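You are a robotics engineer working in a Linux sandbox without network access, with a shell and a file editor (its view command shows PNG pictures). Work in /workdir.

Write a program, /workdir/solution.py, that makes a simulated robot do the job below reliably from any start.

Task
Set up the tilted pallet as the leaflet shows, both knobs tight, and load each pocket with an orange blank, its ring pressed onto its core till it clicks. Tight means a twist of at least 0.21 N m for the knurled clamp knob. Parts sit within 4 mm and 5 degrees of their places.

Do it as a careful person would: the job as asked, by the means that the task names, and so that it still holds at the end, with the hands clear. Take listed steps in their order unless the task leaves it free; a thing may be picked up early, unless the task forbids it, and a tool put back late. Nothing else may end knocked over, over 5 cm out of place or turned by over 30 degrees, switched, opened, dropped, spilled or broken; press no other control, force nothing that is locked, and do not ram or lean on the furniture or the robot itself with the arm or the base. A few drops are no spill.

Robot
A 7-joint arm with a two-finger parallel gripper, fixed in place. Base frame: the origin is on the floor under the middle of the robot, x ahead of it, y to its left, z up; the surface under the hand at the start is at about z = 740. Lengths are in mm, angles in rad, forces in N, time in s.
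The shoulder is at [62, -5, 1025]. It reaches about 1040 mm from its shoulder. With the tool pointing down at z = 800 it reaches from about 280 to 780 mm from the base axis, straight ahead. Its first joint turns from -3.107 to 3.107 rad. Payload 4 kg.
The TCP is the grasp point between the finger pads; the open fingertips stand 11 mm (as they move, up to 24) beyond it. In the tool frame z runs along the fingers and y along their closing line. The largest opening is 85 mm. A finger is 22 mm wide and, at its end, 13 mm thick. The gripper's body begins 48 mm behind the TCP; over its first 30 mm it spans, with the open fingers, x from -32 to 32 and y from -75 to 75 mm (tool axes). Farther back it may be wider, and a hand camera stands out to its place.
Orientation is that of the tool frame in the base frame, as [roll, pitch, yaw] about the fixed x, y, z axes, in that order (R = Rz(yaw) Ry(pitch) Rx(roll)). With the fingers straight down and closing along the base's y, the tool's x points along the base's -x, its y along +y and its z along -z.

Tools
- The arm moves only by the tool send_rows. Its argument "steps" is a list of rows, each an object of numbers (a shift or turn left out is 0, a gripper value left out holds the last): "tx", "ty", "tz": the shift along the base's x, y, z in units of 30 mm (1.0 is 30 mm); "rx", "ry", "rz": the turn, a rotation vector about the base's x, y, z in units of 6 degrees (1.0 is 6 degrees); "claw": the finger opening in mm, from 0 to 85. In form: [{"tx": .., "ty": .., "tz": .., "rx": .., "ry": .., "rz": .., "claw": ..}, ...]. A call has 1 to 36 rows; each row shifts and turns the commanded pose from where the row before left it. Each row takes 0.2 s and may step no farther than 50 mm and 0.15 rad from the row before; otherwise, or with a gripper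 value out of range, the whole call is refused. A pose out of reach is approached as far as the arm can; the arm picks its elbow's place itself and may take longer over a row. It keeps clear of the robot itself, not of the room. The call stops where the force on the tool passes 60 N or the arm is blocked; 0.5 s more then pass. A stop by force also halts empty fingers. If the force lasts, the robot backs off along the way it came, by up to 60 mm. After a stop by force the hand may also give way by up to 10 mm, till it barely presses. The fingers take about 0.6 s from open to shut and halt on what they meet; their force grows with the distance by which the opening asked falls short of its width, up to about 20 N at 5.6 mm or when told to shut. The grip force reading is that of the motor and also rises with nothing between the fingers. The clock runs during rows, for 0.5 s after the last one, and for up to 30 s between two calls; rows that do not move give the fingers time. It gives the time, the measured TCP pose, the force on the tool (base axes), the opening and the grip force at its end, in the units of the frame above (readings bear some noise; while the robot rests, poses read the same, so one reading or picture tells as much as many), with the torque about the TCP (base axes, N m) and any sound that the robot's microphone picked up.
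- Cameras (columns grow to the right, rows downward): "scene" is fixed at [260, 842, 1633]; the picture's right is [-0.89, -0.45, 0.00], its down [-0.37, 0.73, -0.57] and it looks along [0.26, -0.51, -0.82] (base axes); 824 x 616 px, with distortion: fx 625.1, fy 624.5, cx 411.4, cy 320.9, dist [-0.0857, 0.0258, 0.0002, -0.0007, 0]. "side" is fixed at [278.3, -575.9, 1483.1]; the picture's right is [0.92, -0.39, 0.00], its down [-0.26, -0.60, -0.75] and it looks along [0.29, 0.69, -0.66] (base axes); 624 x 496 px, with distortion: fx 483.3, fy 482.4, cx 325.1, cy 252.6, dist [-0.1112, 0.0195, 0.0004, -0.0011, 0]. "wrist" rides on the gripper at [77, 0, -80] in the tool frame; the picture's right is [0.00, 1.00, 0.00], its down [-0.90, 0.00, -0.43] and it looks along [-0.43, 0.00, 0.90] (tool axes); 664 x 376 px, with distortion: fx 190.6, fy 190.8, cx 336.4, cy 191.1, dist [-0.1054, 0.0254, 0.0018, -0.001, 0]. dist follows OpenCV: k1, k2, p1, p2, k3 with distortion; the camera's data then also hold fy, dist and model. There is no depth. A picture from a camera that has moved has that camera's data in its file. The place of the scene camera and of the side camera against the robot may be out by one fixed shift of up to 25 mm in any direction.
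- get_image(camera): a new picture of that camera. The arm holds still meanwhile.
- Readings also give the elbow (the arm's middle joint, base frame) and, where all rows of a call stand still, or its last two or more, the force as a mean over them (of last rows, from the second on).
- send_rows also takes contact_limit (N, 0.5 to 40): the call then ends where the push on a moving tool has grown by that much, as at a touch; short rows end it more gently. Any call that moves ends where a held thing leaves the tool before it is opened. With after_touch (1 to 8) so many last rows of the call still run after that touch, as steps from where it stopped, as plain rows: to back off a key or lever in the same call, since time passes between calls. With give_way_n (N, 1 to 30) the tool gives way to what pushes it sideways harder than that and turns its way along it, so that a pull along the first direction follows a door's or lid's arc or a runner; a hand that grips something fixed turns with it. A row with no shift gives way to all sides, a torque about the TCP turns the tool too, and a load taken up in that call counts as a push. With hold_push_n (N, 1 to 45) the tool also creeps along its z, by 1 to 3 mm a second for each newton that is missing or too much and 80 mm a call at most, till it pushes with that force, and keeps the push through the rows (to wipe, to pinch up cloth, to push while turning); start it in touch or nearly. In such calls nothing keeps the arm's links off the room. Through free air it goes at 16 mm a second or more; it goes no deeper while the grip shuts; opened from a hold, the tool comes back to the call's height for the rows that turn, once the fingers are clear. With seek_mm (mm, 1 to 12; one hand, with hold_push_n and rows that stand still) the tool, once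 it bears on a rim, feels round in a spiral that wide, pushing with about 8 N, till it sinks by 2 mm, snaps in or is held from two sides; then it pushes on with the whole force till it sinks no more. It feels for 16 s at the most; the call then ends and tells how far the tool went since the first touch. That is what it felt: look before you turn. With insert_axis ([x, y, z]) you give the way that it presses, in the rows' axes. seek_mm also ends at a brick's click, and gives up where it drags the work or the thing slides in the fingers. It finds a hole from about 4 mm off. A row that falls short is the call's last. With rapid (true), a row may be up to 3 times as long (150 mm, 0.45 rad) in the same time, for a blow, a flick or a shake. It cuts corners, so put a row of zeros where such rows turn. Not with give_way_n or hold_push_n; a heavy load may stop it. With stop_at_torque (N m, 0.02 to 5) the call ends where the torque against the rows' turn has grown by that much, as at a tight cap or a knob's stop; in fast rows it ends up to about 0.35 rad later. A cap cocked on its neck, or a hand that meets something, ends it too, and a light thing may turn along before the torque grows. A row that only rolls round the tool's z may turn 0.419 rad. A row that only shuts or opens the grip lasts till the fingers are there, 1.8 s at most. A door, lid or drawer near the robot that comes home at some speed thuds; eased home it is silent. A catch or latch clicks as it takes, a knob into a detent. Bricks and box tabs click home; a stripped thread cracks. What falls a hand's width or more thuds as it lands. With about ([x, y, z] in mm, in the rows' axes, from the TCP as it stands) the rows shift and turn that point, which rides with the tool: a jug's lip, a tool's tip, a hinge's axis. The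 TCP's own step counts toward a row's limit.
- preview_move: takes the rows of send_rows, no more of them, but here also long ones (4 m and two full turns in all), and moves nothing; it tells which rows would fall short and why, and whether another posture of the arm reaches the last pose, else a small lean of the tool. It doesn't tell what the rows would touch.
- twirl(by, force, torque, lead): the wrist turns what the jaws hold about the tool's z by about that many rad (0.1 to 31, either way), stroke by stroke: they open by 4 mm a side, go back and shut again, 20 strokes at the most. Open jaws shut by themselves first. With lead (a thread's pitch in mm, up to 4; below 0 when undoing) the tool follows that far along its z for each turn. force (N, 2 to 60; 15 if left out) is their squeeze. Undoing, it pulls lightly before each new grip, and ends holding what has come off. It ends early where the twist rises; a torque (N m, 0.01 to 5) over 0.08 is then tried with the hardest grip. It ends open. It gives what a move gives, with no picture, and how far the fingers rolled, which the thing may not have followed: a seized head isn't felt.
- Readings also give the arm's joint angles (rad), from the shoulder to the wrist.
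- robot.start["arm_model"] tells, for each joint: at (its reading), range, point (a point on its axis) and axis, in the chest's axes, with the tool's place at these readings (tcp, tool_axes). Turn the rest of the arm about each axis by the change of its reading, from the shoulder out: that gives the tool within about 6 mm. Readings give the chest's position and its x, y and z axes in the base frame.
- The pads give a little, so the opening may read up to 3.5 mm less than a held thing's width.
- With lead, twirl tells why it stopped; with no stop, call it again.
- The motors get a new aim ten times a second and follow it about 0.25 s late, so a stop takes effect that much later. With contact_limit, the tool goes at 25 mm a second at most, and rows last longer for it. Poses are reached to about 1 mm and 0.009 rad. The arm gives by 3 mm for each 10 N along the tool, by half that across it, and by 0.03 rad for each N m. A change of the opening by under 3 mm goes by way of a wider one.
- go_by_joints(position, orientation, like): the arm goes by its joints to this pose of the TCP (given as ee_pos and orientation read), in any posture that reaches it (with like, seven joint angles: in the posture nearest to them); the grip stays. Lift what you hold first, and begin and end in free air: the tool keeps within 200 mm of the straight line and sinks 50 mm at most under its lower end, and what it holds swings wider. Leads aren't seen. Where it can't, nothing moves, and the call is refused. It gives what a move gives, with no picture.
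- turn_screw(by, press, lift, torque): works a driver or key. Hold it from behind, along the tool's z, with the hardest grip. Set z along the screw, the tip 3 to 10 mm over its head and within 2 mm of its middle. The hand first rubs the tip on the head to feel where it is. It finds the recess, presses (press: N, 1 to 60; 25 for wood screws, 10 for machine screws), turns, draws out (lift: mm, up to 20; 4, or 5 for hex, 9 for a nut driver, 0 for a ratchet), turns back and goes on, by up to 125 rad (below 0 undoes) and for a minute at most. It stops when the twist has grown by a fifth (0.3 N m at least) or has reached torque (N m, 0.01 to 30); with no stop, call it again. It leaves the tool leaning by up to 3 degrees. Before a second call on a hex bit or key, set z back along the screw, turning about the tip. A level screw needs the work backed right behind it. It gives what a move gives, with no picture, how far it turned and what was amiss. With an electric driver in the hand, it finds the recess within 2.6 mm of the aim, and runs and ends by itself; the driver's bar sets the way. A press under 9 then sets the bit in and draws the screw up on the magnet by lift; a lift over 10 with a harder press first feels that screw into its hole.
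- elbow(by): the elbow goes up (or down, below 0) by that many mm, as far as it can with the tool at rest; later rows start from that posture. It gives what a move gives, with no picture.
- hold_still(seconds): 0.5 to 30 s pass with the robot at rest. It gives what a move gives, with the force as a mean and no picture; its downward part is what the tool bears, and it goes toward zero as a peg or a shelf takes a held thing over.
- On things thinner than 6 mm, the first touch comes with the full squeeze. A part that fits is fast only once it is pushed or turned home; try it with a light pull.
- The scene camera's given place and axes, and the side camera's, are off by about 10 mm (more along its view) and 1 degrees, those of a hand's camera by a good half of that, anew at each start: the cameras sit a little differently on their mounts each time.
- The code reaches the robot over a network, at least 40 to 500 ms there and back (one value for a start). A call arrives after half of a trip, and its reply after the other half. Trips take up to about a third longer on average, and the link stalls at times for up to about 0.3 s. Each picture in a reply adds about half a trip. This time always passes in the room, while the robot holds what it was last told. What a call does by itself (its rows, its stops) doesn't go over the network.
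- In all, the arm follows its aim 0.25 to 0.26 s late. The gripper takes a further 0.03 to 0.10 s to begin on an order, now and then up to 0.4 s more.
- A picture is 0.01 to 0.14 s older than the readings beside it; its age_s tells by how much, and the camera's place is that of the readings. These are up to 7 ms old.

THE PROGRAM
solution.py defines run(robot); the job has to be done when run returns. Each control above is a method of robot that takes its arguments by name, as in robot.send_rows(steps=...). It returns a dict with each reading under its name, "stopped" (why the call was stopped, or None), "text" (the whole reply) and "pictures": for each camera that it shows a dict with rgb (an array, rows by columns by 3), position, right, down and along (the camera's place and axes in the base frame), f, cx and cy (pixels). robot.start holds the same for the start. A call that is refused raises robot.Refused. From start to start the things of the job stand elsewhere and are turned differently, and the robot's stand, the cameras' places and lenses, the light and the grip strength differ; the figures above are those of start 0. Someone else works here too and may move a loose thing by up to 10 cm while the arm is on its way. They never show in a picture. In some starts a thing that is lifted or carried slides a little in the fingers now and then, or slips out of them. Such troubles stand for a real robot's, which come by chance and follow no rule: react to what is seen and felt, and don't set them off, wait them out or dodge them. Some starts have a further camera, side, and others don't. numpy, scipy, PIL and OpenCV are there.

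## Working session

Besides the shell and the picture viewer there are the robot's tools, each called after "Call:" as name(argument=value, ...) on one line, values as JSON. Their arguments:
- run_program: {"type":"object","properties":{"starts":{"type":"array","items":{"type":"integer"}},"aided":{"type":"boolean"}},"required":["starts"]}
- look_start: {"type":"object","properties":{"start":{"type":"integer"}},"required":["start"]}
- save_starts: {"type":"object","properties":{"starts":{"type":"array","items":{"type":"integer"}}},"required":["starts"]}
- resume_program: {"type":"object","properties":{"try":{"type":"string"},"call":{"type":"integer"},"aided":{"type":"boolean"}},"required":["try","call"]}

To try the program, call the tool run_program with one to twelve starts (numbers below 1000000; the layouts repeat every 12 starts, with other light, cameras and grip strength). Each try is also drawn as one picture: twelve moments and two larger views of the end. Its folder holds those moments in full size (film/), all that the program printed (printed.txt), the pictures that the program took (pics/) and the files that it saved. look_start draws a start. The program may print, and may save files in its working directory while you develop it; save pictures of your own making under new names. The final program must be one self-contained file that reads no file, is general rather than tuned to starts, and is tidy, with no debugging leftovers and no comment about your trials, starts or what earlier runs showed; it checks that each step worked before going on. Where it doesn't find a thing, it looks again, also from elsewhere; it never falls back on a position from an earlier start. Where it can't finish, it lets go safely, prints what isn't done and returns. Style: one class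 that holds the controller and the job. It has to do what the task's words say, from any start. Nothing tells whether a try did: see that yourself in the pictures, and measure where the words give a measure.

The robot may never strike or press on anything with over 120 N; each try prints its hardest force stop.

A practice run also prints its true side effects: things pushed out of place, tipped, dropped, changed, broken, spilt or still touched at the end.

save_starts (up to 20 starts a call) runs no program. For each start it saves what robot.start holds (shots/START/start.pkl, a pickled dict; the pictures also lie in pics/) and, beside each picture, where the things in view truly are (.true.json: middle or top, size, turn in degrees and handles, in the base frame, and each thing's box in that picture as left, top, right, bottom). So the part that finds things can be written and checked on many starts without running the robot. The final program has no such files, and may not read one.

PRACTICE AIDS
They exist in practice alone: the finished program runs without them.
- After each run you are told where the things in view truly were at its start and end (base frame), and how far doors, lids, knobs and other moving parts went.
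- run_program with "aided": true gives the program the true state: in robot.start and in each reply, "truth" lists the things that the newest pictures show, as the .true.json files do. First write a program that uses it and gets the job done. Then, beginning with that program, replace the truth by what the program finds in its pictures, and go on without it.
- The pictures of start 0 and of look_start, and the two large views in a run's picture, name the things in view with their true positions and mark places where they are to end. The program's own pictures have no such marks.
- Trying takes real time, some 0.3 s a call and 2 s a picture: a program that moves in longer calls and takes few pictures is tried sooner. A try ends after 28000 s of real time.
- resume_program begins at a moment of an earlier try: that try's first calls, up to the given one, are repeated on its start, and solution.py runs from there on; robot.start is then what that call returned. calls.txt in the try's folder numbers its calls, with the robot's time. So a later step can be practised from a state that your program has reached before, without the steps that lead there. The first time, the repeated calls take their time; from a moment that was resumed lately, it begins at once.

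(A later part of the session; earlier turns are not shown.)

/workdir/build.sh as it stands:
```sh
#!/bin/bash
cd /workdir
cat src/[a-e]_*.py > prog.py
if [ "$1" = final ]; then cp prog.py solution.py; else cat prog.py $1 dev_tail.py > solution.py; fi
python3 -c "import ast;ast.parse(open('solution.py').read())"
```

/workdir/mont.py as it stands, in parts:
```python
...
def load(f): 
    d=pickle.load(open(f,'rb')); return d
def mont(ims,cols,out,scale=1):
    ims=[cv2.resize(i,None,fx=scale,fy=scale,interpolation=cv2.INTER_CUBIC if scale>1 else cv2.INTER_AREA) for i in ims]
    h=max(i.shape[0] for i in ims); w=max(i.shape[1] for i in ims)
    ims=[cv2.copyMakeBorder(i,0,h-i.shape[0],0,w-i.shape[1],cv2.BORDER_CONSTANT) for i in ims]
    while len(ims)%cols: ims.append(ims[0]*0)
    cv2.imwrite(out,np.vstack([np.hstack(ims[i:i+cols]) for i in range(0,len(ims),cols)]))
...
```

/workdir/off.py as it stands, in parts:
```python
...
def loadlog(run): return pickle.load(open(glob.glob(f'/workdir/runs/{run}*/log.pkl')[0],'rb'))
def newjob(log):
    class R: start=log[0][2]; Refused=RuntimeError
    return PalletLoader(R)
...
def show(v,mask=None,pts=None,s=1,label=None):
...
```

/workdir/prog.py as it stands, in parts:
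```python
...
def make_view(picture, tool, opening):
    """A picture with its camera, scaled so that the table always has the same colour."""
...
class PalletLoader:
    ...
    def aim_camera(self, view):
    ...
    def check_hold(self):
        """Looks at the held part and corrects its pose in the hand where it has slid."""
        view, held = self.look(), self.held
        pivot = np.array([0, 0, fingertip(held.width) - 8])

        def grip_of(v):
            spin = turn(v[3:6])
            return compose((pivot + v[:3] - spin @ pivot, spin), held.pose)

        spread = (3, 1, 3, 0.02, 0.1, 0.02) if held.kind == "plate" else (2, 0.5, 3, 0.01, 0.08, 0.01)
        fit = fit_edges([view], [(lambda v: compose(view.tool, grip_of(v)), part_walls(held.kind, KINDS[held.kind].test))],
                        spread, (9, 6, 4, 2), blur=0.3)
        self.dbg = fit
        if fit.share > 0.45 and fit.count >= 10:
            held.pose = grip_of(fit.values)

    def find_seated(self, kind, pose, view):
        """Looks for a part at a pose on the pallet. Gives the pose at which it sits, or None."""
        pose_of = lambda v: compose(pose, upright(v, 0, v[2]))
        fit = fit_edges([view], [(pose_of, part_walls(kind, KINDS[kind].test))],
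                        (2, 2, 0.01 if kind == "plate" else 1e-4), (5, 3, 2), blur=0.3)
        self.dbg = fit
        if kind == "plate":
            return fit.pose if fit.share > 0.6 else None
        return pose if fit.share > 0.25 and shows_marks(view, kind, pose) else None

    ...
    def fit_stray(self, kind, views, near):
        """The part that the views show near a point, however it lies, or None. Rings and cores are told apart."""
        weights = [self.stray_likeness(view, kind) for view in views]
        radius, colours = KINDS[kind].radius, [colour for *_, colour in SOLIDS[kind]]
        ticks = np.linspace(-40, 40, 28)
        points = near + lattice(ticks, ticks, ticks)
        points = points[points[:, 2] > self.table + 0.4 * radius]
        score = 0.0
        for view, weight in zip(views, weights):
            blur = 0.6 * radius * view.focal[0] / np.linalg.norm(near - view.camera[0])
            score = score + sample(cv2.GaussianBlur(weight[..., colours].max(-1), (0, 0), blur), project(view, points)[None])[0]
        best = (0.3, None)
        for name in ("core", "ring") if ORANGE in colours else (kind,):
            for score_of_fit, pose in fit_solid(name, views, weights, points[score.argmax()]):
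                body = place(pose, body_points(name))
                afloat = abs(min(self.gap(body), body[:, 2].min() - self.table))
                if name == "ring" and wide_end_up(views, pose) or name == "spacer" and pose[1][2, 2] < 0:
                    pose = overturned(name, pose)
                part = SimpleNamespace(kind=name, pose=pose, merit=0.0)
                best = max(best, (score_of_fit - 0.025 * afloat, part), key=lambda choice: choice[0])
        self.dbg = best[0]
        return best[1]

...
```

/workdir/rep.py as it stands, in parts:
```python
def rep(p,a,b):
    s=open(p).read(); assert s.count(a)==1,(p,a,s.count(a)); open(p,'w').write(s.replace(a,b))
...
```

```bash
cd /workdir && cat dev_tail.py drop3.py rep.py an2.py an.py; ls runs | tail -30
```

```text
import pickle as _pk, time as _tm, traceback as _tb
np.set_printoptions(precision=1,suppress=True,linewidth=200)
class _Spy:
    def __init__(s, robot):
        s._r=robot; s.start=robot.start; s.Refused=robot.Refused; s.log=[('start',{},{k:v for k,v in robot.start.items() if k!='pictures'},0)]
    def __getattr__(s,name):
        f=getattr(s._r,name)
        def g(**kw):
            t=_tm.time(); r=f(**kw); s.log.append((name,kw,r,_tm.time()-t))
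            if r.get('stopped') or 'out of reach' in r['text'] or 'heard' in r['text'] or name=='twirl':
                j=_J[0]; loc=local(j.pallet,r['ee_pos']) if j.pallet is not None and 'ee_pos' in r else ''
                _say('     #%d'%(len(s.log)-1),name,[k for k in kw if k!='steps' and name!='twirl'],loc,'w',r.get('grip_width'),str(r.get('stopped'))[:46],[l[:48] for l in r['text'].split('\n') if l.startswith(('heard','fingers r','the tool went','out of r'))])
            return r
        return g
_J=[None]; _out=[]
def _say(*a): _out.append(' '.join(map(str,a)))
def _short(x):
    if isinstance(x,SimpleNamespace) and hasattr(x,'pose') and hasattr(x,'kind'): return '%s%s'%(x.kind,x.pose[0])
    if isinstance(x,tuple) and len(x)==2 and isinstance(x[1],np.ndarray): return str(x[0])
    if isinstance(x,(str,int,float,bool,type(None),np.bool_)): return str(x)
    return '.'
def _wrap(name):
    f=getattr(PalletLoader,name)
    def g(self,*a,**k):
        _J[0]=self; n=len(self.robot.log); self.dbg=None
        if name=='fit': _say('== fit',a,'t',self.reply['time'])
        _S.append((n,name,a[:2] if name=='find_seated' else a,_pk.dumps({k:v for k,v in self.__dict__.items() if k not in('robot','reply','dbg')})))
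        r=f(self,*a,**k); d=self.dbg; self.dbg=None
        extra=''
        if d is not None and hasattr(d,'values'): extra='%s share %.2f n %d'%(np.where(np.arange(len(d.values))>=(3 if len(d.values)==6 else 2),d.values/DEG,d.values),d.share,d.count)
        if name=='examine': extra='near %s'%a[1]+(' tilt %.0f'%(np.arccos(r.pose[1][2,2])/DEG) if r else '')+' sc %.2f'%d
        if name=='take': b=self.bearing(a[1]); extra='lean %.0f roll %.0f w %.1f'%(np.hypot(*b[4:])/DEG,b[3]/DEG,self.opening)+' tilt %.0f ready %s'%(np.arccos(min(a[0].pose[1][2,2],1))/DEG,k['ready'])
        if name=='insert' and self.held: extra='at %s'%local(a[0],place(self.tool,self.held.pose[0]))
        if name=='survey': extra='%s table %.1f mount %s %s'%(self.pallet[0],self.table,self.mount[0],sorted(p.kind[0] for p in self.loose))
        if name!='fit' and not(name=='go' and r) and not(name=='confirm' and r) and not(name=='search' and n==len(self.robot.log)): _say('  #%d'%n,name,*[_short(x) for x in a[:1]],'->',_short(r),extra)
        return r
    setattr(PalletLoader,name,g)
_S=[]
for _n in _WRAP if '_WRAP' in globals() else 'survey search fit go see_again take set_down insert tighten check_hold find_seated recover examine confirm make_way unwind'.split():
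    if hasattr(PalletLoader,_n): _wrap(_n)
_run=run
def run(robot):
    spy=_Spy(robot); t=_tm.time()
    try: _run(spy)
    except Exception: _say(_tb.format_exc()); print(_tb.format_exc()[-300:])
    _pk.dump(spy.log,open('log.pkl','wb')); _pk.dump(_S,open('states.pkl','wb')); open('trace.txt','w').write('\n'.join(_out)+'\n')
    print('calls',len(spy.log),'real %.0f'%(_tm.time()-t),'in calls %.0f'%sum(l[3] for l in spy.log),'seated',len(_J[0].seated))
_NM={'spacer':'brass spacer','core':'orange cored blank','knob':'knurled clamp knob','ring':'orange blank ring','plate':'pocket plate'}
def _drop_travel(self,goal,frac):
    got=[]; send=self.send
    self.send=lambda path,*a,**k: got.append(path) or True
    self.travel(goal); del self.send
    path=got[0]; k=max(1,min(len(path),int(frac*len(path))+1)); rows=[]; last=self.aim
    for n,pose in enumerate(path[:k+2]):
        shift,spin=pose[0]-last[0],turn_between(last[1],pose[1]); c=int(max(np.linalg.norm(shift)/28,np.linalg.norm(spin)/.14))+1
        for _ in range(c): rows.append(dict(zip(("tx","ty","tz","rx","ry","rz"),(np.r_[shift/30,spin/(6*DEG)]/c).tolist())))
        if n==k-1: rows[-1]['claw']=self.held.width+14
        if n==k-1: at=compose(pose,self.held.pose)
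        last=pose
    for f in range(0,len(rows),36): self.call('send_rows',steps=rows[f:f+36])
    self.aim=self.tool; return at
_seat_held=PalletLoader.seat_held; _MODE=[None]; _RNG=[None]
def _seat(self,seat):
    mode,_MODE[0]=_MODE[0],None; rng=_RNG[0]; kind=self.held.kind
    if mode is None: return _seat_held(self,seat)
    if mode=='tilt':
        b=self.bearing(self.aim); b[2]+=25; b[4:]=(0,-rng.uniform(50,65)*DEG); b[3]=0; b[1]=max(b[1],560)
        self.make_room(b,hand_points(85)); self.go(self.pose_at(b))
        if not self.held: return False
        at=compose(self.tool,self.held.pose); self.grip(self.held.width+14)
    else: at=_drop_travel(self,self.tool_over(seat,KINDS[kind].entry+HOVER),(0.15+0.7*rng.random())*mode)
    _say('DROP',len(self.robot.log),kind,mode,'at',at[0],'local',local(self.pallet,at[0]))
    self.holding(); return False
PalletLoader.seat_held=_seat
_examine=PalletLoader.examine
def _exam(self,kind,near):
    r=_examine(self,kind,near)
    T=[t for t in self.robot.log[-1][2].get('truth',[]) if 'centre' in t]
    t=min(T,key=lambda t:np.linalg.norm(t['centre']-near),default=None)
    if t: _say('     truth',t['name'],t['centre'],'tilt',t['tilt'],'err',middle_of(r)-t['centre'] if r else None)
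    return r
PalletLoader.examine=_exam
def _drop_run(self):
    self.survey(); rng=_RNG[0]=np.random.default_rng(int(abs(self.mount[0][0])*1e4))
    for kind,index,mode in _PLAN(rng):
        if kind=='ring' and ('core',index) not in self.seated: continue
        _MODE[0]=mode
        try: self.fit(kind,index)
        except RuntimeError as e:
            _say('NOFIT',e); self.dropped=None
            if kind in('spacer','plate'): break
            if self.holding(): self.set_down()
    self.withdraw()
_PLAN=lambda r:[('spacer',0,None),('spacer',1,None),('plate',0,1.0)]+[('knob',0,None)]*int(r.random()<0.3)
PalletLoader.run=_drop_run

_tighten=PalletLoader.tighten; _N=[0]
def _tight(self,seat):
    global LEAST_KNOB_TURN
    LEAST_KNOB_TURN=99 if _N[0]==0 else 25; _N[0]+=1
    return _tighten(self,seat)
PalletLoader.tighten=_tight
_recover=PalletLoader.recover
def _rec(self):
    self.send([shifted(self.aim,50*UP)],claw=85); self.call('hold_still',seconds=1.0)
    az,r=self.bearing(self.tool)[:2]; self.look_round([az],np.clip(r,420,650))
    T=[t for t in self.robot.log[-1][2]['truth'] if t['name']=='pocket plate']
    if T:
        c=np.array(T[0]['centre']); _say('PLATE',c,'local',local(self.pallet,c),'tilt',T[0]['tilt'],'yaw',T[0]['yaw'])
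        if T[0]['tilt']>1:
            _S.append((len(self.robot.log),'askew',(T[0],),_pk.dumps({k:v for k,v in self.__dict__.items() if k not in('robot','reply','dbg')})))
            az=self.bearing((c,TOOL_DOWN))[0]
            for yaw,lean in STRAY_VIEWS:
                b=self.bearing(backed((c,tool_axes(az+yaw,lean)),190)); self.make_room(b,hand_points(85)); self.go(self.pose_at(b),claw=85); self.look()
            raise RuntimeError('askew')
    _recover(self)
PalletLoader.recover=_rec
def rep(p,a,b):
    s=open(p).read(); assert s.count(a)==1,(p,a,s.count(a)); open(p,'w').write(s.replace(a,b))
A,B,C,D,E_=['/workdir/src/'+n for n in('a_head.py','b_arm.py','c_look.py','d_plan.py','e_job.py')]
import sys,glob,re
for d in sorted(glob.glob(f'/workdir/runs/{sys.argv[1]}*')):
    print('####',d.split('/')[-1]); L=open(d+'/trace.txt').read().split('\n')
    for l in L:
        if re.search(r"search .* True|recover|set_down|survey|check_hold|find_seated .* -> \[|insert .* True|contact_limit.*(force on the tool c|snap)|see_again .* -> [a-z]+\[|take .*ready True",l) and '-> False' not in l: continue
        l=re.sub(r'\s+',' ',l).replace('orange cored blank','C').replace('knurled clamp knob','K').replace('orange blank ring','R').replace('brass spacer','S')
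        print(re.sub(r'near \[.*?\]','',l)[:int(sys.argv[2]) if len(sys.argv)>2 else 130])
import sys,glob,re
for d in sorted(glob.glob(f'/workdir/runs/{sys.argv[1]}*')):
    try: L=open(d+'/trace.txt').read().split('\n')
    except Exception: print(d,'no trace'); continue
    print('####',d.split('/')[-1],open(d+'/printed.txt').read().strip().split('\n')[-1]); step=''
    for l in L:
        if l.startswith('=='): step=re.sub(r"[^a-z0-9]",'',l.split(' t ')[0][6:]); continue
        nums=lambda t:[float(x) for x in re.findall(r'-?\d+\.?\d*',t)]
        w=l.split()
        if len(w)<2: continue
        k=w[1]; bad=True
        if k=='survey': bad=l.count("', '")!=13
        elif k=='see_again' and '-> None' not in l:
            a,b=re.findall(r'\[(.*?)\]',l)[:2]; a,b=nums(a),nums(b); bad=abs(a[0]-b[0])+abs(a[1]-b[1])>8
        elif k in('take','insert','tighten'): bad='True' not in l
        elif k=='check_hold':
            v=nums(re.findall(r'\[(.*?)\]',l)[-1]); bad=max(map(abs,v[:3]))>1.5 or max(map(abs,v[3:]))>3 or nums(l.split('share')[1])[0]<0.6
        elif k=='find_seated' and '-> None' not in l:
            v=nums(re.findall(r'\[(.*?)\]',l)[-1]); bad=max(map(abs,v[:2]))>2 and 'knob' not in l or nums(l.split('share')[1])[0]<0.4
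        elif k=='twirl': bad=not('None' in l or 'rose to the torque' in l)
        elif k=='send_rows': bad=not(("['contact_limit']" in l and ('force on the tool c' in l or 'snap' in l) and 'thud' not in l) or ('seek_mm' in l and step.startswith('knob')))
        if bad: print(step,re.sub(r'\s+',' ',l).replace("['hold_push_n', 'seek_mm', 'insert_axis']",'seek').replace('stopped in row','row').replace("'the tool went since the first touch: ",'')[:int(sys.argv[2]) if len(sys.argv)>2 else 150])
016_start25
016_start26
016_start27
016_start29
016_start30
016_start31
016_start32
016_start33
017_start200
017_start201
017_start202
017_start203
017_start204
017_start205
017_start206
017_start207
017_start208
017_start209
017_start210
017_start211
018_start24
018_start25
018_start26
018_start27
018_start28
018_start29
018_start30
018_start32
018_start34
018_start35
```

```bash
cd /workdir && python3 an2.py 018 170 | head -120; sed -n 400,425p src/a_head.py
```

```text
#### 018_start24
== fit ('spacer', 0) t 41.0
== fit ('spacer', 1) t 94.7
== fit ('plate', 0) t 126.5
DROP 61 plate 1.0 at [643.6 484.9 850.7] local [-284.9 14.1 67. ]
PLATE [643. 534. 754.] local [-334. -14.9 -25.2] tilt 0 yaw -86.0

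#### 018_start25
== fit ('spacer', 0) t 44.4
== fit ('spacer', 1) t 96.4
== fit ('plate', 0) t 122.3
DROP 56 plate 1.0 at [268.3 490.3 841.5] local [-156.7 4.3 60.8]
PLATE [209. 506. 776.] local [-209.7 -44.5 7.4] tilt 17 yaw -96.0
NOFIT askew

#### 018_start26
== fit ('spacer', 0) t 45.5
== fit ('spacer', 1) t 103.4
== fit ('plate', 0) t 131.9
DROP 58 plate 1.0 at [552.3 487.1 830.7] local [-287.4 16.7 45.6]
PLATE [550. 495. 754.] local [-295.2 -8.2 -27. ] tilt 0 yaw -15.0
== fit ('knob', 0) t 188.2
 #90 twirl [] [-122.5 33.2 51.7] w 45.0 None ['fingers rolled: 15.882']
 #92 twirl [] [-122.1 32.8 49.7] w 45.0 None ['fingers rolled: 15.708']
 #95 twirl [] [-122.2 32.8 48.9] w 45.0 the twist at the wrist rose to the torque aske ['fingers rolled: 9.652']
 #96 twirl [] [-122.4 33.4 52.2] w 45.0 None ['fingers rolled: -17.104']
 #97 twirl [] [-121.6 33.1 55.4] w 45.0 None ['fingers rolled: -12.566']
 #98 twirl [] [-120.6 32.9 62.5] w 29.7 it has come off its thread and is still held ['fingers rolled: -9.425']
 #90 tighten [575.7 322.3 810.4] -> False 
 #112 twirl [] [-122. 33.3 53.6] w 45.0 None ['fingers rolled: 16.057']
 #114 twirl [] [-122.2 32.9 53.4] w 45.0 None ['fingers rolled: 15.533']
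 #119 twirl [] [-122.3 33.2 51.9] w 43.7 None ['fingers rolled: 9.442']
 #122 twirl [] [-122.7 33.7 51.6] w 45.6 the twist at the wrist rose to the torque aske ['fingers rolled: 8.849']
 #112 tighten [575.7 322.3 810.4] -> True 

#### 018_start27
== fit ('spacer', 0) t 41.5
== fit ('spacer', 1) t 96.9
== fit ('plate', 0) t 124.9
DROP 59 plate 1.0 at [285.6 553.4 846.6] local [-239.1 13. 63.2]
PLATE [247. 523. 773.] local [-244.9 -55.4 7.4] tilt 15 yaw -94.0
NOFIT askew

#### 018_start28
== fit ('spacer', 0) t 48.9
== fit ('spacer', 1) t 99.9
== fit ('plate', 0) t 132.7
 #55 send_rows [] [-331.9 94.8 72.3] w 0.1 stopped in row 7: the held thing left the tool []
DROP 56 plate 1.0 at [296.6 592.3 846.8] local [-159.1 47.3 52.6]
PLATE [147. 734. 754.] local [-365. 14.6 -34.4] tilt 0 yaw -21.0
 #71 send_rows [] [-262.8 102.9 77.5] w 0.0 stopped in row 10: the held thing left the too []
 #71 go [399.3 470.1 877.9] -> False 
PLATE [170. 714. 756.] local [-334.6 17.2 -33.1] tilt 2 yaw -23.0
NOFIT askew

#### 018_start29
== fit ('spacer', 0) t 45.9
== fit ('spacer', 1) t 105.8
== fit ('plate', 0) t 135.2
DROP 68 plate 1.0 at [172. 580.5 841.3] local [-188.9 0.6 61.5]
PLATE [117. 579. 773.] local [-226.7 -57.7 8. ] tilt 15 yaw -103.0
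NOFIT askew

#### 018_start30
== fit ('spacer', 0) t 41.0
== fit ('spacer', 1) t 98.8
== fit ('plate', 0) t 126.0
DROP 59 plate 1.0 at [591.9 333.8 844.8] local [-133.5 58.2 47.7]
PLATE [587. 424. 787.] local [-223.7 36.4 -6.1] tilt 26 yaw 7.0
NOFIT askew

#### 018_start32
== fit ('spacer', 0) t 40.6
== fit ('spacer', 1) t 89.1
== fit ('plate', 0) t 114.6
DROP 55 plate 1.0 at [568.9 -1.3 845.5] local [-98.8 36.6 54.7]
PLATE [583. 22. 807.] local [-122.1 38.6 13.8] tilt 17 yaw -94.0
NOFIT askew

#### 018_start34
== fit ('spacer', 0) t 47.3
== fit ('spacer', 1) t 109.5
== fit ('plate', 0) t 141.7
DROP 61 plate 1.0 at [333.8 637. 848.5] local [-263.4 102.8 37.6]
PLATE [329. 646. 791.] local [-273.2 88.6 -18.2] tilt 15 yaw -58.0
NOFIT askew

#### 018_start35
== fit ('spacer', 0) t 39.7
== fit ('spacer', 1) t 91.2
== fit ('plate', 0) t 116.2
DROP 59 plate 1.0 at [190. 696.5 838.5] local [-258.6 42.4 45.6]
PLATE [164. 693. 778.] local [-274.5 4.6 -6.1] tilt 18 yaw 102.0
NOFIT askew

    hidden = hidden or [view.hand for view in views]
    for reach in reaches:
        if mount:
            for view in views:
                view.camera = compose(view.given, mount(values))
        edges = [[find_edges(view, pose_of(values), walls, reach, mask) for pose_of, walls in models]
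                 for view, mask in zip(views, hidden)]

        def misses(trial):
            poses = [pose_of(trial) for pose_of, _ in models]
            out = []
            for view, seen in zip(views, edges):
                camera = compose(view.given, mount(trial)) if mount else view.camera
                for pose, (points, pixels, normals, _) in zip(poses, seen):
                    out.append(((project(view, place(pose, points), camera) - pixels) * normals).sum(1))
            return np.concatenate(out) + trial[-1]

        miss = misses(values)
        slopes = np.stack([(misses(values + step) - miss) * 1e3 for step in np.diag(spread * 1e-3)], 1)
        step = np.zeros(len(spread))
        for scale in np.geomspace(reach / 2, max(reach / 7, 0.3), 6):
            weights = 1 / (1 + ((miss + slopes @ step) / scale) ** 2) / (3 * scale) ** 2
            normal = slopes.T @ (weights[:, None] * slopes) + np.eye(len(spread))
            step = -np.linalg.solve(normal, slopes.T @ (weights * miss) + values / spread)
        values = values + step * spread
    in_sight = sum(edge[3] for seen in edges for edge in seen)
```

```bash
cd /workdir && python3 - <<'E'
from rep import *
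rep(C,"""                        spread, (9, 6, 4, 2), blur=0.3)
        self.dbg = fit
""","""                        spread, (9, 6, 4, 2), blur=0.3)
""")
rep(C,"""(5, 3, 2), blur=0.3)
        self.dbg = fit
""","""(5, 3, 2), blur=0.3)
""")
rep(C,"""        self.dbg = best[0]
""","")
rep('dev_tail.py',"""_J[0]=self; n=len(self.robot.log); self.dbg=None""","""_J[0]=self; n=len(self.robot.log); _F[0]=None""")
rep('dev_tail.py',"""r=f(self,*a,**k); d=self.dbg; self.dbg=None""","""r=f(self,*a,**k); d=_F[0] if name in('check_hold','find_seated') else None""")
rep('dev_tail.py',"""+' sc %.2f'%d""","")
rep('dev_tail.py',"""_S=[]
""","""_S=[]; _F=[None]; _fit_edges=fit_edges
def fit_edges(*a,**k):
    _F[0]=_fit_edges(*a,**k); return _F[0]
""")
E
grep -n dbg src/*.py; ./build.sh final; cat off.py; cat mont.py; sed -n 425,432p src/a_head.py; ls runs/018_start25 runs/018_start25/pics
```

```text
import pickle,time,glob,sys
from prog import *
import prog
from mont import mont
np.set_printoptions(precision=2,suppress=True,linewidth=170)
NAMES={'brass spacer':'spacer','orange cored blank':'core','knurled clamp knob':'knob','orange blank ring':'ring','pocket plate':'plate','leaflet':'leaflet'}
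def loadlog(run): return pickle.load(open(glob.glob(f'/workdir/runs/{run}*/log.pkl')[0],'rb'))
def newjob(log):
    class R: start=log[0][2]; Refused=RuntimeError
    return PalletLoader(R)
def views_of(log,j,which=None):
    V=[]; last=log[0][2]; n=0
    for i,(name,kw,r,_) in enumerate(log):
        if name=='get_image':
            if which is None or n in which:
                j.reply=last
                v=j.aim_camera(make_view(r['pictures']['wrist'],j.tool,j.opening)); v.truth=r.get('truth'); v.call=i; V.append(v)
            n+=1
        elif 'ee_pos' in r: last=r
    return V
def truth_of(V):
    T={}
    for v in V:
        for t in v.truth or []: T[(NAMES[t['name']],round(t['centre'][0]/15),round(t['centre'][1]/15))]=t
    return [(k[0],np.array(t['centre']),t['yaw']) for k,t in T.items()]
def show(v,mask=None,pts=None,s=1,label=None):
    im=np.clip(v.image[:,:,::-1],0,255).astype(np.uint8).copy()
    im=cv2.resize(im,None,fx=s,fy=s,interpolation=cv2.INTER_CUBIC)
    if mask is not None:
        cs,_=cv2.findContours(cv2.resize(mask.astype(np.uint8),None,fx=s,fy=s),cv2.RETR_LIST,cv2.CHAIN_APPROX_NONE); cv2.drawContours(im,cs,-1,(255,0,255),1)
    if pts is not None:
        for p in project(v,pts):
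            if abs(p).max()<2000: cv2.circle(im,(int(((p[0]+.5)*s-.5)*16),int(((p[1]+.5)*s-.5)*16)),12,(0,255,255),-1,cv2.LINE_AA,4)
    if label: cv2.putText(im,str(label),(3,12),0,0.45,(0,255,255),1)
    return im
def wallpts(v,pose,walls):
    return np.vstack([place(pose,silhouette(w,local(pose,v.camera[0]))[0]) for w in walls])
def state_at(run,call,log=None):
    log=log or loadlog(run); S=pickle.load(open(glob.glob(f'/workdir/runs/{run}*/states.pkl')[0],'rb'))
    s=[x for x in S if x[0]<=call][-1]; j=newjob(log); j.__dict__.update(pickle.loads(s[3]))
    j.reply=[l[2] for l in log[:call] if 'ee_pos' in l[2]][-1]
    v=None
    if log[call][0]=='get_image':
        v=j.aim_camera(make_view(log[call][2]['pictures']['wrist'],j.tool,j.opening)); v.truth=log[call][2].get('truth')
    return j,v,s[2]
def changes(run):
    log=loadlog(run)
    for i,(n,kw,r,_) in enumerate(log):
        if 'left the tool' in str(r.get('stopped')):
            print(run,i,r['ee_pos'],[l for l in r['text'].split('\n') if 'heard' in l])
            prev={(t['name'],tuple(t['centre'])) for t in log[i-1][2].get('truth',[])}
            for k in (i,i+1,i+2):
                print('   ',k,[(NAMES[t['name']],t['centre'],t['tilt']) for t in log[k][2].get('truth',[]) if (t['name'],tuple(t['centre'])) not in prev])
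import sys,pickle,cv2,numpy as np
def load(f): 
    d=pickle.load(open(f,'rb')); return d
def mont(ims,cols,out,scale=1):
    ims=[cv2.resize(i,None,fx=scale,fy=scale,interpolation=cv2.INTER_CUBIC if scale>1 else cv2.INTER_AREA) for i in ims]
    h=max(i.shape[0] for i in ims); w=max(i.shape[1] for i in ims)
    ims=[cv2.copyMakeBorder(i,0,h-i.shape[0],0,w-i.shape[1],cv2.BORDER_CONSTANT) for i in ims]
    while len(ims)%cols: ims.append(ims[0]*0)
    cv2.imwrite(out,np.vstack([np.hstack(ims[i:i+cols]) for i in range(0,len(ims),cols)]))
if __name__=='__main__':
    out,cols,scale=sys.argv[1],int(sys.argv[2]),float(sys.argv[3])
    ims=[]
    for f in sys.argv[4:]:
        im=np.ascontiguousarray(load(f)['pic']['rgb'][:,:,::-1]) if f.endswith('pkl') else cv2.imread(f)
        cv2.putText(im,f.split('/')[-1][:-4],(3,12),0,0.4,(0,255,255),1); ims.append(im)
    mont(ims,cols,out,scale)
    in_sight = sum(edge[3] for seen in edges for edge in seen)
    close = int((np.abs(misses(values)) < 0.9).sum())
    return SimpleNamespace(values=values[:-1], pose=models[0][0](values), count=close, share=close / max(in_sight, 1))


def top_view(views, masks, grid, height):
    """The colour classes on a level grid, summed over the views where they are not hidden."""
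    points = np.concatenate([grid, np.full(grid.shape[:2] + (1,), height, np.float32)], -1)
runs/018_start25:
calls.txt
film
film.png
log.pkl
pics
printed.txt
solution.py
states.pkl
trace.txt

runs/018_start25/pics:
000_scene.json
000_scene.png
000_side.json
000_side.png
000_wrist.json
000_wrist.png
005_wrist.json
005_wrist.png
008_wrist.json
008_wrist.png
011_wrist.json
011_wrist.png
014_wrist.json
014_wrist.png
016_wrist.json
016_wrist.png
019_wrist.json
019_wrist.png
021_wrist.json
021_wrist.png
024_wrist.json
024_wrist.png
027_wrist.json
027_wrist.png
033_wrist.json
033_wrist.png
045_wrist.json
045_wrist.png
048_wrist.json
048_wrist.png
055_wrist.json
055_wrist.png
062_wrist.json
062_wrist.png
065_wrist.json
065_wrist.png
076_wrist.json
076_wrist.png
079_wrist.json
079_wrist.png
081_wrist.json
081_wrist.png
083_wrist.json
083_wrist.png
086_wrist.json
086_wrist.png
```

```bash
cd /workdir && cat > askew.py <<'E'
from off import *
def cases(prefixes=('018',)):
    out=[]
    for pre in prefixes:
      for d in sorted(glob.glob(f'/workdir/runs/{pre}_start*')):
        run=d.split('/')[-1]; S=pickle.load(open(d+'/states.pkl','rb')); log=None
        for s in S:
            if s[1]=='askew':
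                log=log or loadlog(run); j=newjob(log); j.__dict__.update(pickle.loads(s[3])); n=s[0]
                V=[]; last=None
                for i,(name,kw,r,_) in enumerate(log):
                    if name=='get_image' and i>=n-1:
                        j.reply=last; v=j.aim_camera(make_view(r['pictures']['wrist'],j.tool,j.opening)); v.truth=r.get('truth'); v.call=i; V.append(v)
                    elif 'ee_pos' in r: last=r
                out.append((run,j,V[:5],s[2][0]))
    return out
if __name__=='__main__':
    Cs=cases(); ims=[]
    for run,j,V,T in Cs:
        print(run,len(V),T,j.plate)
        ims+=[show(v,label=run) for v in (V[0],V[1],V[3])]
    mont(ims[:12],3,'v/a.png',0.9); mont(ims[12:],3,'v/b.png',0.9)
E
python3 askew.py
```

```text
018_start25 5 {'name': 'pocket plate', 'centre': [209.0, 506.0, 776.0], 'size': [290.0, 156.0, 28.0], 'yaw': -96.0, 'tilt': 17, 'foot_top_z': [740.0, 813.0]} None
018_start27 5 {'name': 'pocket plate', 'centre': [247.0, 523.0, 773.0], 'size': [290.0, 156.0, 28.0], 'yaw': -94.0, 'tilt': 15, 'foot_top_z': [740.0, 807.0]} None
018_start28 5 {'name': 'pocket plate', 'centre': [170.0, 714.0, 756.0], 'size': [290.0, 156.0, 28.0], 'yaw': -23.0, 'tilt': 2, 'foot_top_z': [740.0, 772.0]} None
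018_start29 5 {'name': 'pocket plate', 'centre': [117.0, 579.0, 773.0], 'size': [290.0, 156.0, 28.0], 'yaw': -103.0, 'tilt': 15, 'foot_top_z': [740.0, 807.0]} None
018_start30 5 {'name': 'pocket plate', 'centre': [587.0, 424.0, 787.0], 'size': [290.0, 156.0, 28.0], 'yaw': 7.0, 'tilt': 26, 'foot_top_z': [740.0, 834.0]} None
018_start32 5 {'name': 'pocket plate', 'centre': [583.0, 22.0, 807.0], 'size': [290.0, 156.0, 28.0], 'yaw': -94.0, 'tilt': 17, 'foot_top_z': [767.0, 847.0]} None
018_start34 5 {'name': 'pocket plate', 'centre': [329.0, 646.0, 791.0], 'size': [290.0, 156.0, 28.0], 'yaw': -58.0, 'tilt': 15, 'foot_top_z': [740.0, 842.0]} None
018_start35 5 {'name': 'pocket plate', 'centre': [164.0, 693.0, 778.0], 'size': [290.0, 156.0, 28.0], 'yaw': 102.0, 'tilt': 18, 'foot_top_z': [740.0, 816.0]} None/workdir/askew.py:9: DeprecationWarning: Pickle, copy, and deepcopy support will be removed from itertools in Python 3.14.
  log=log or loadlog(run); j=newjob(log); j.__dict__.update(pickle.loads(s[3])); n=s[0]
```

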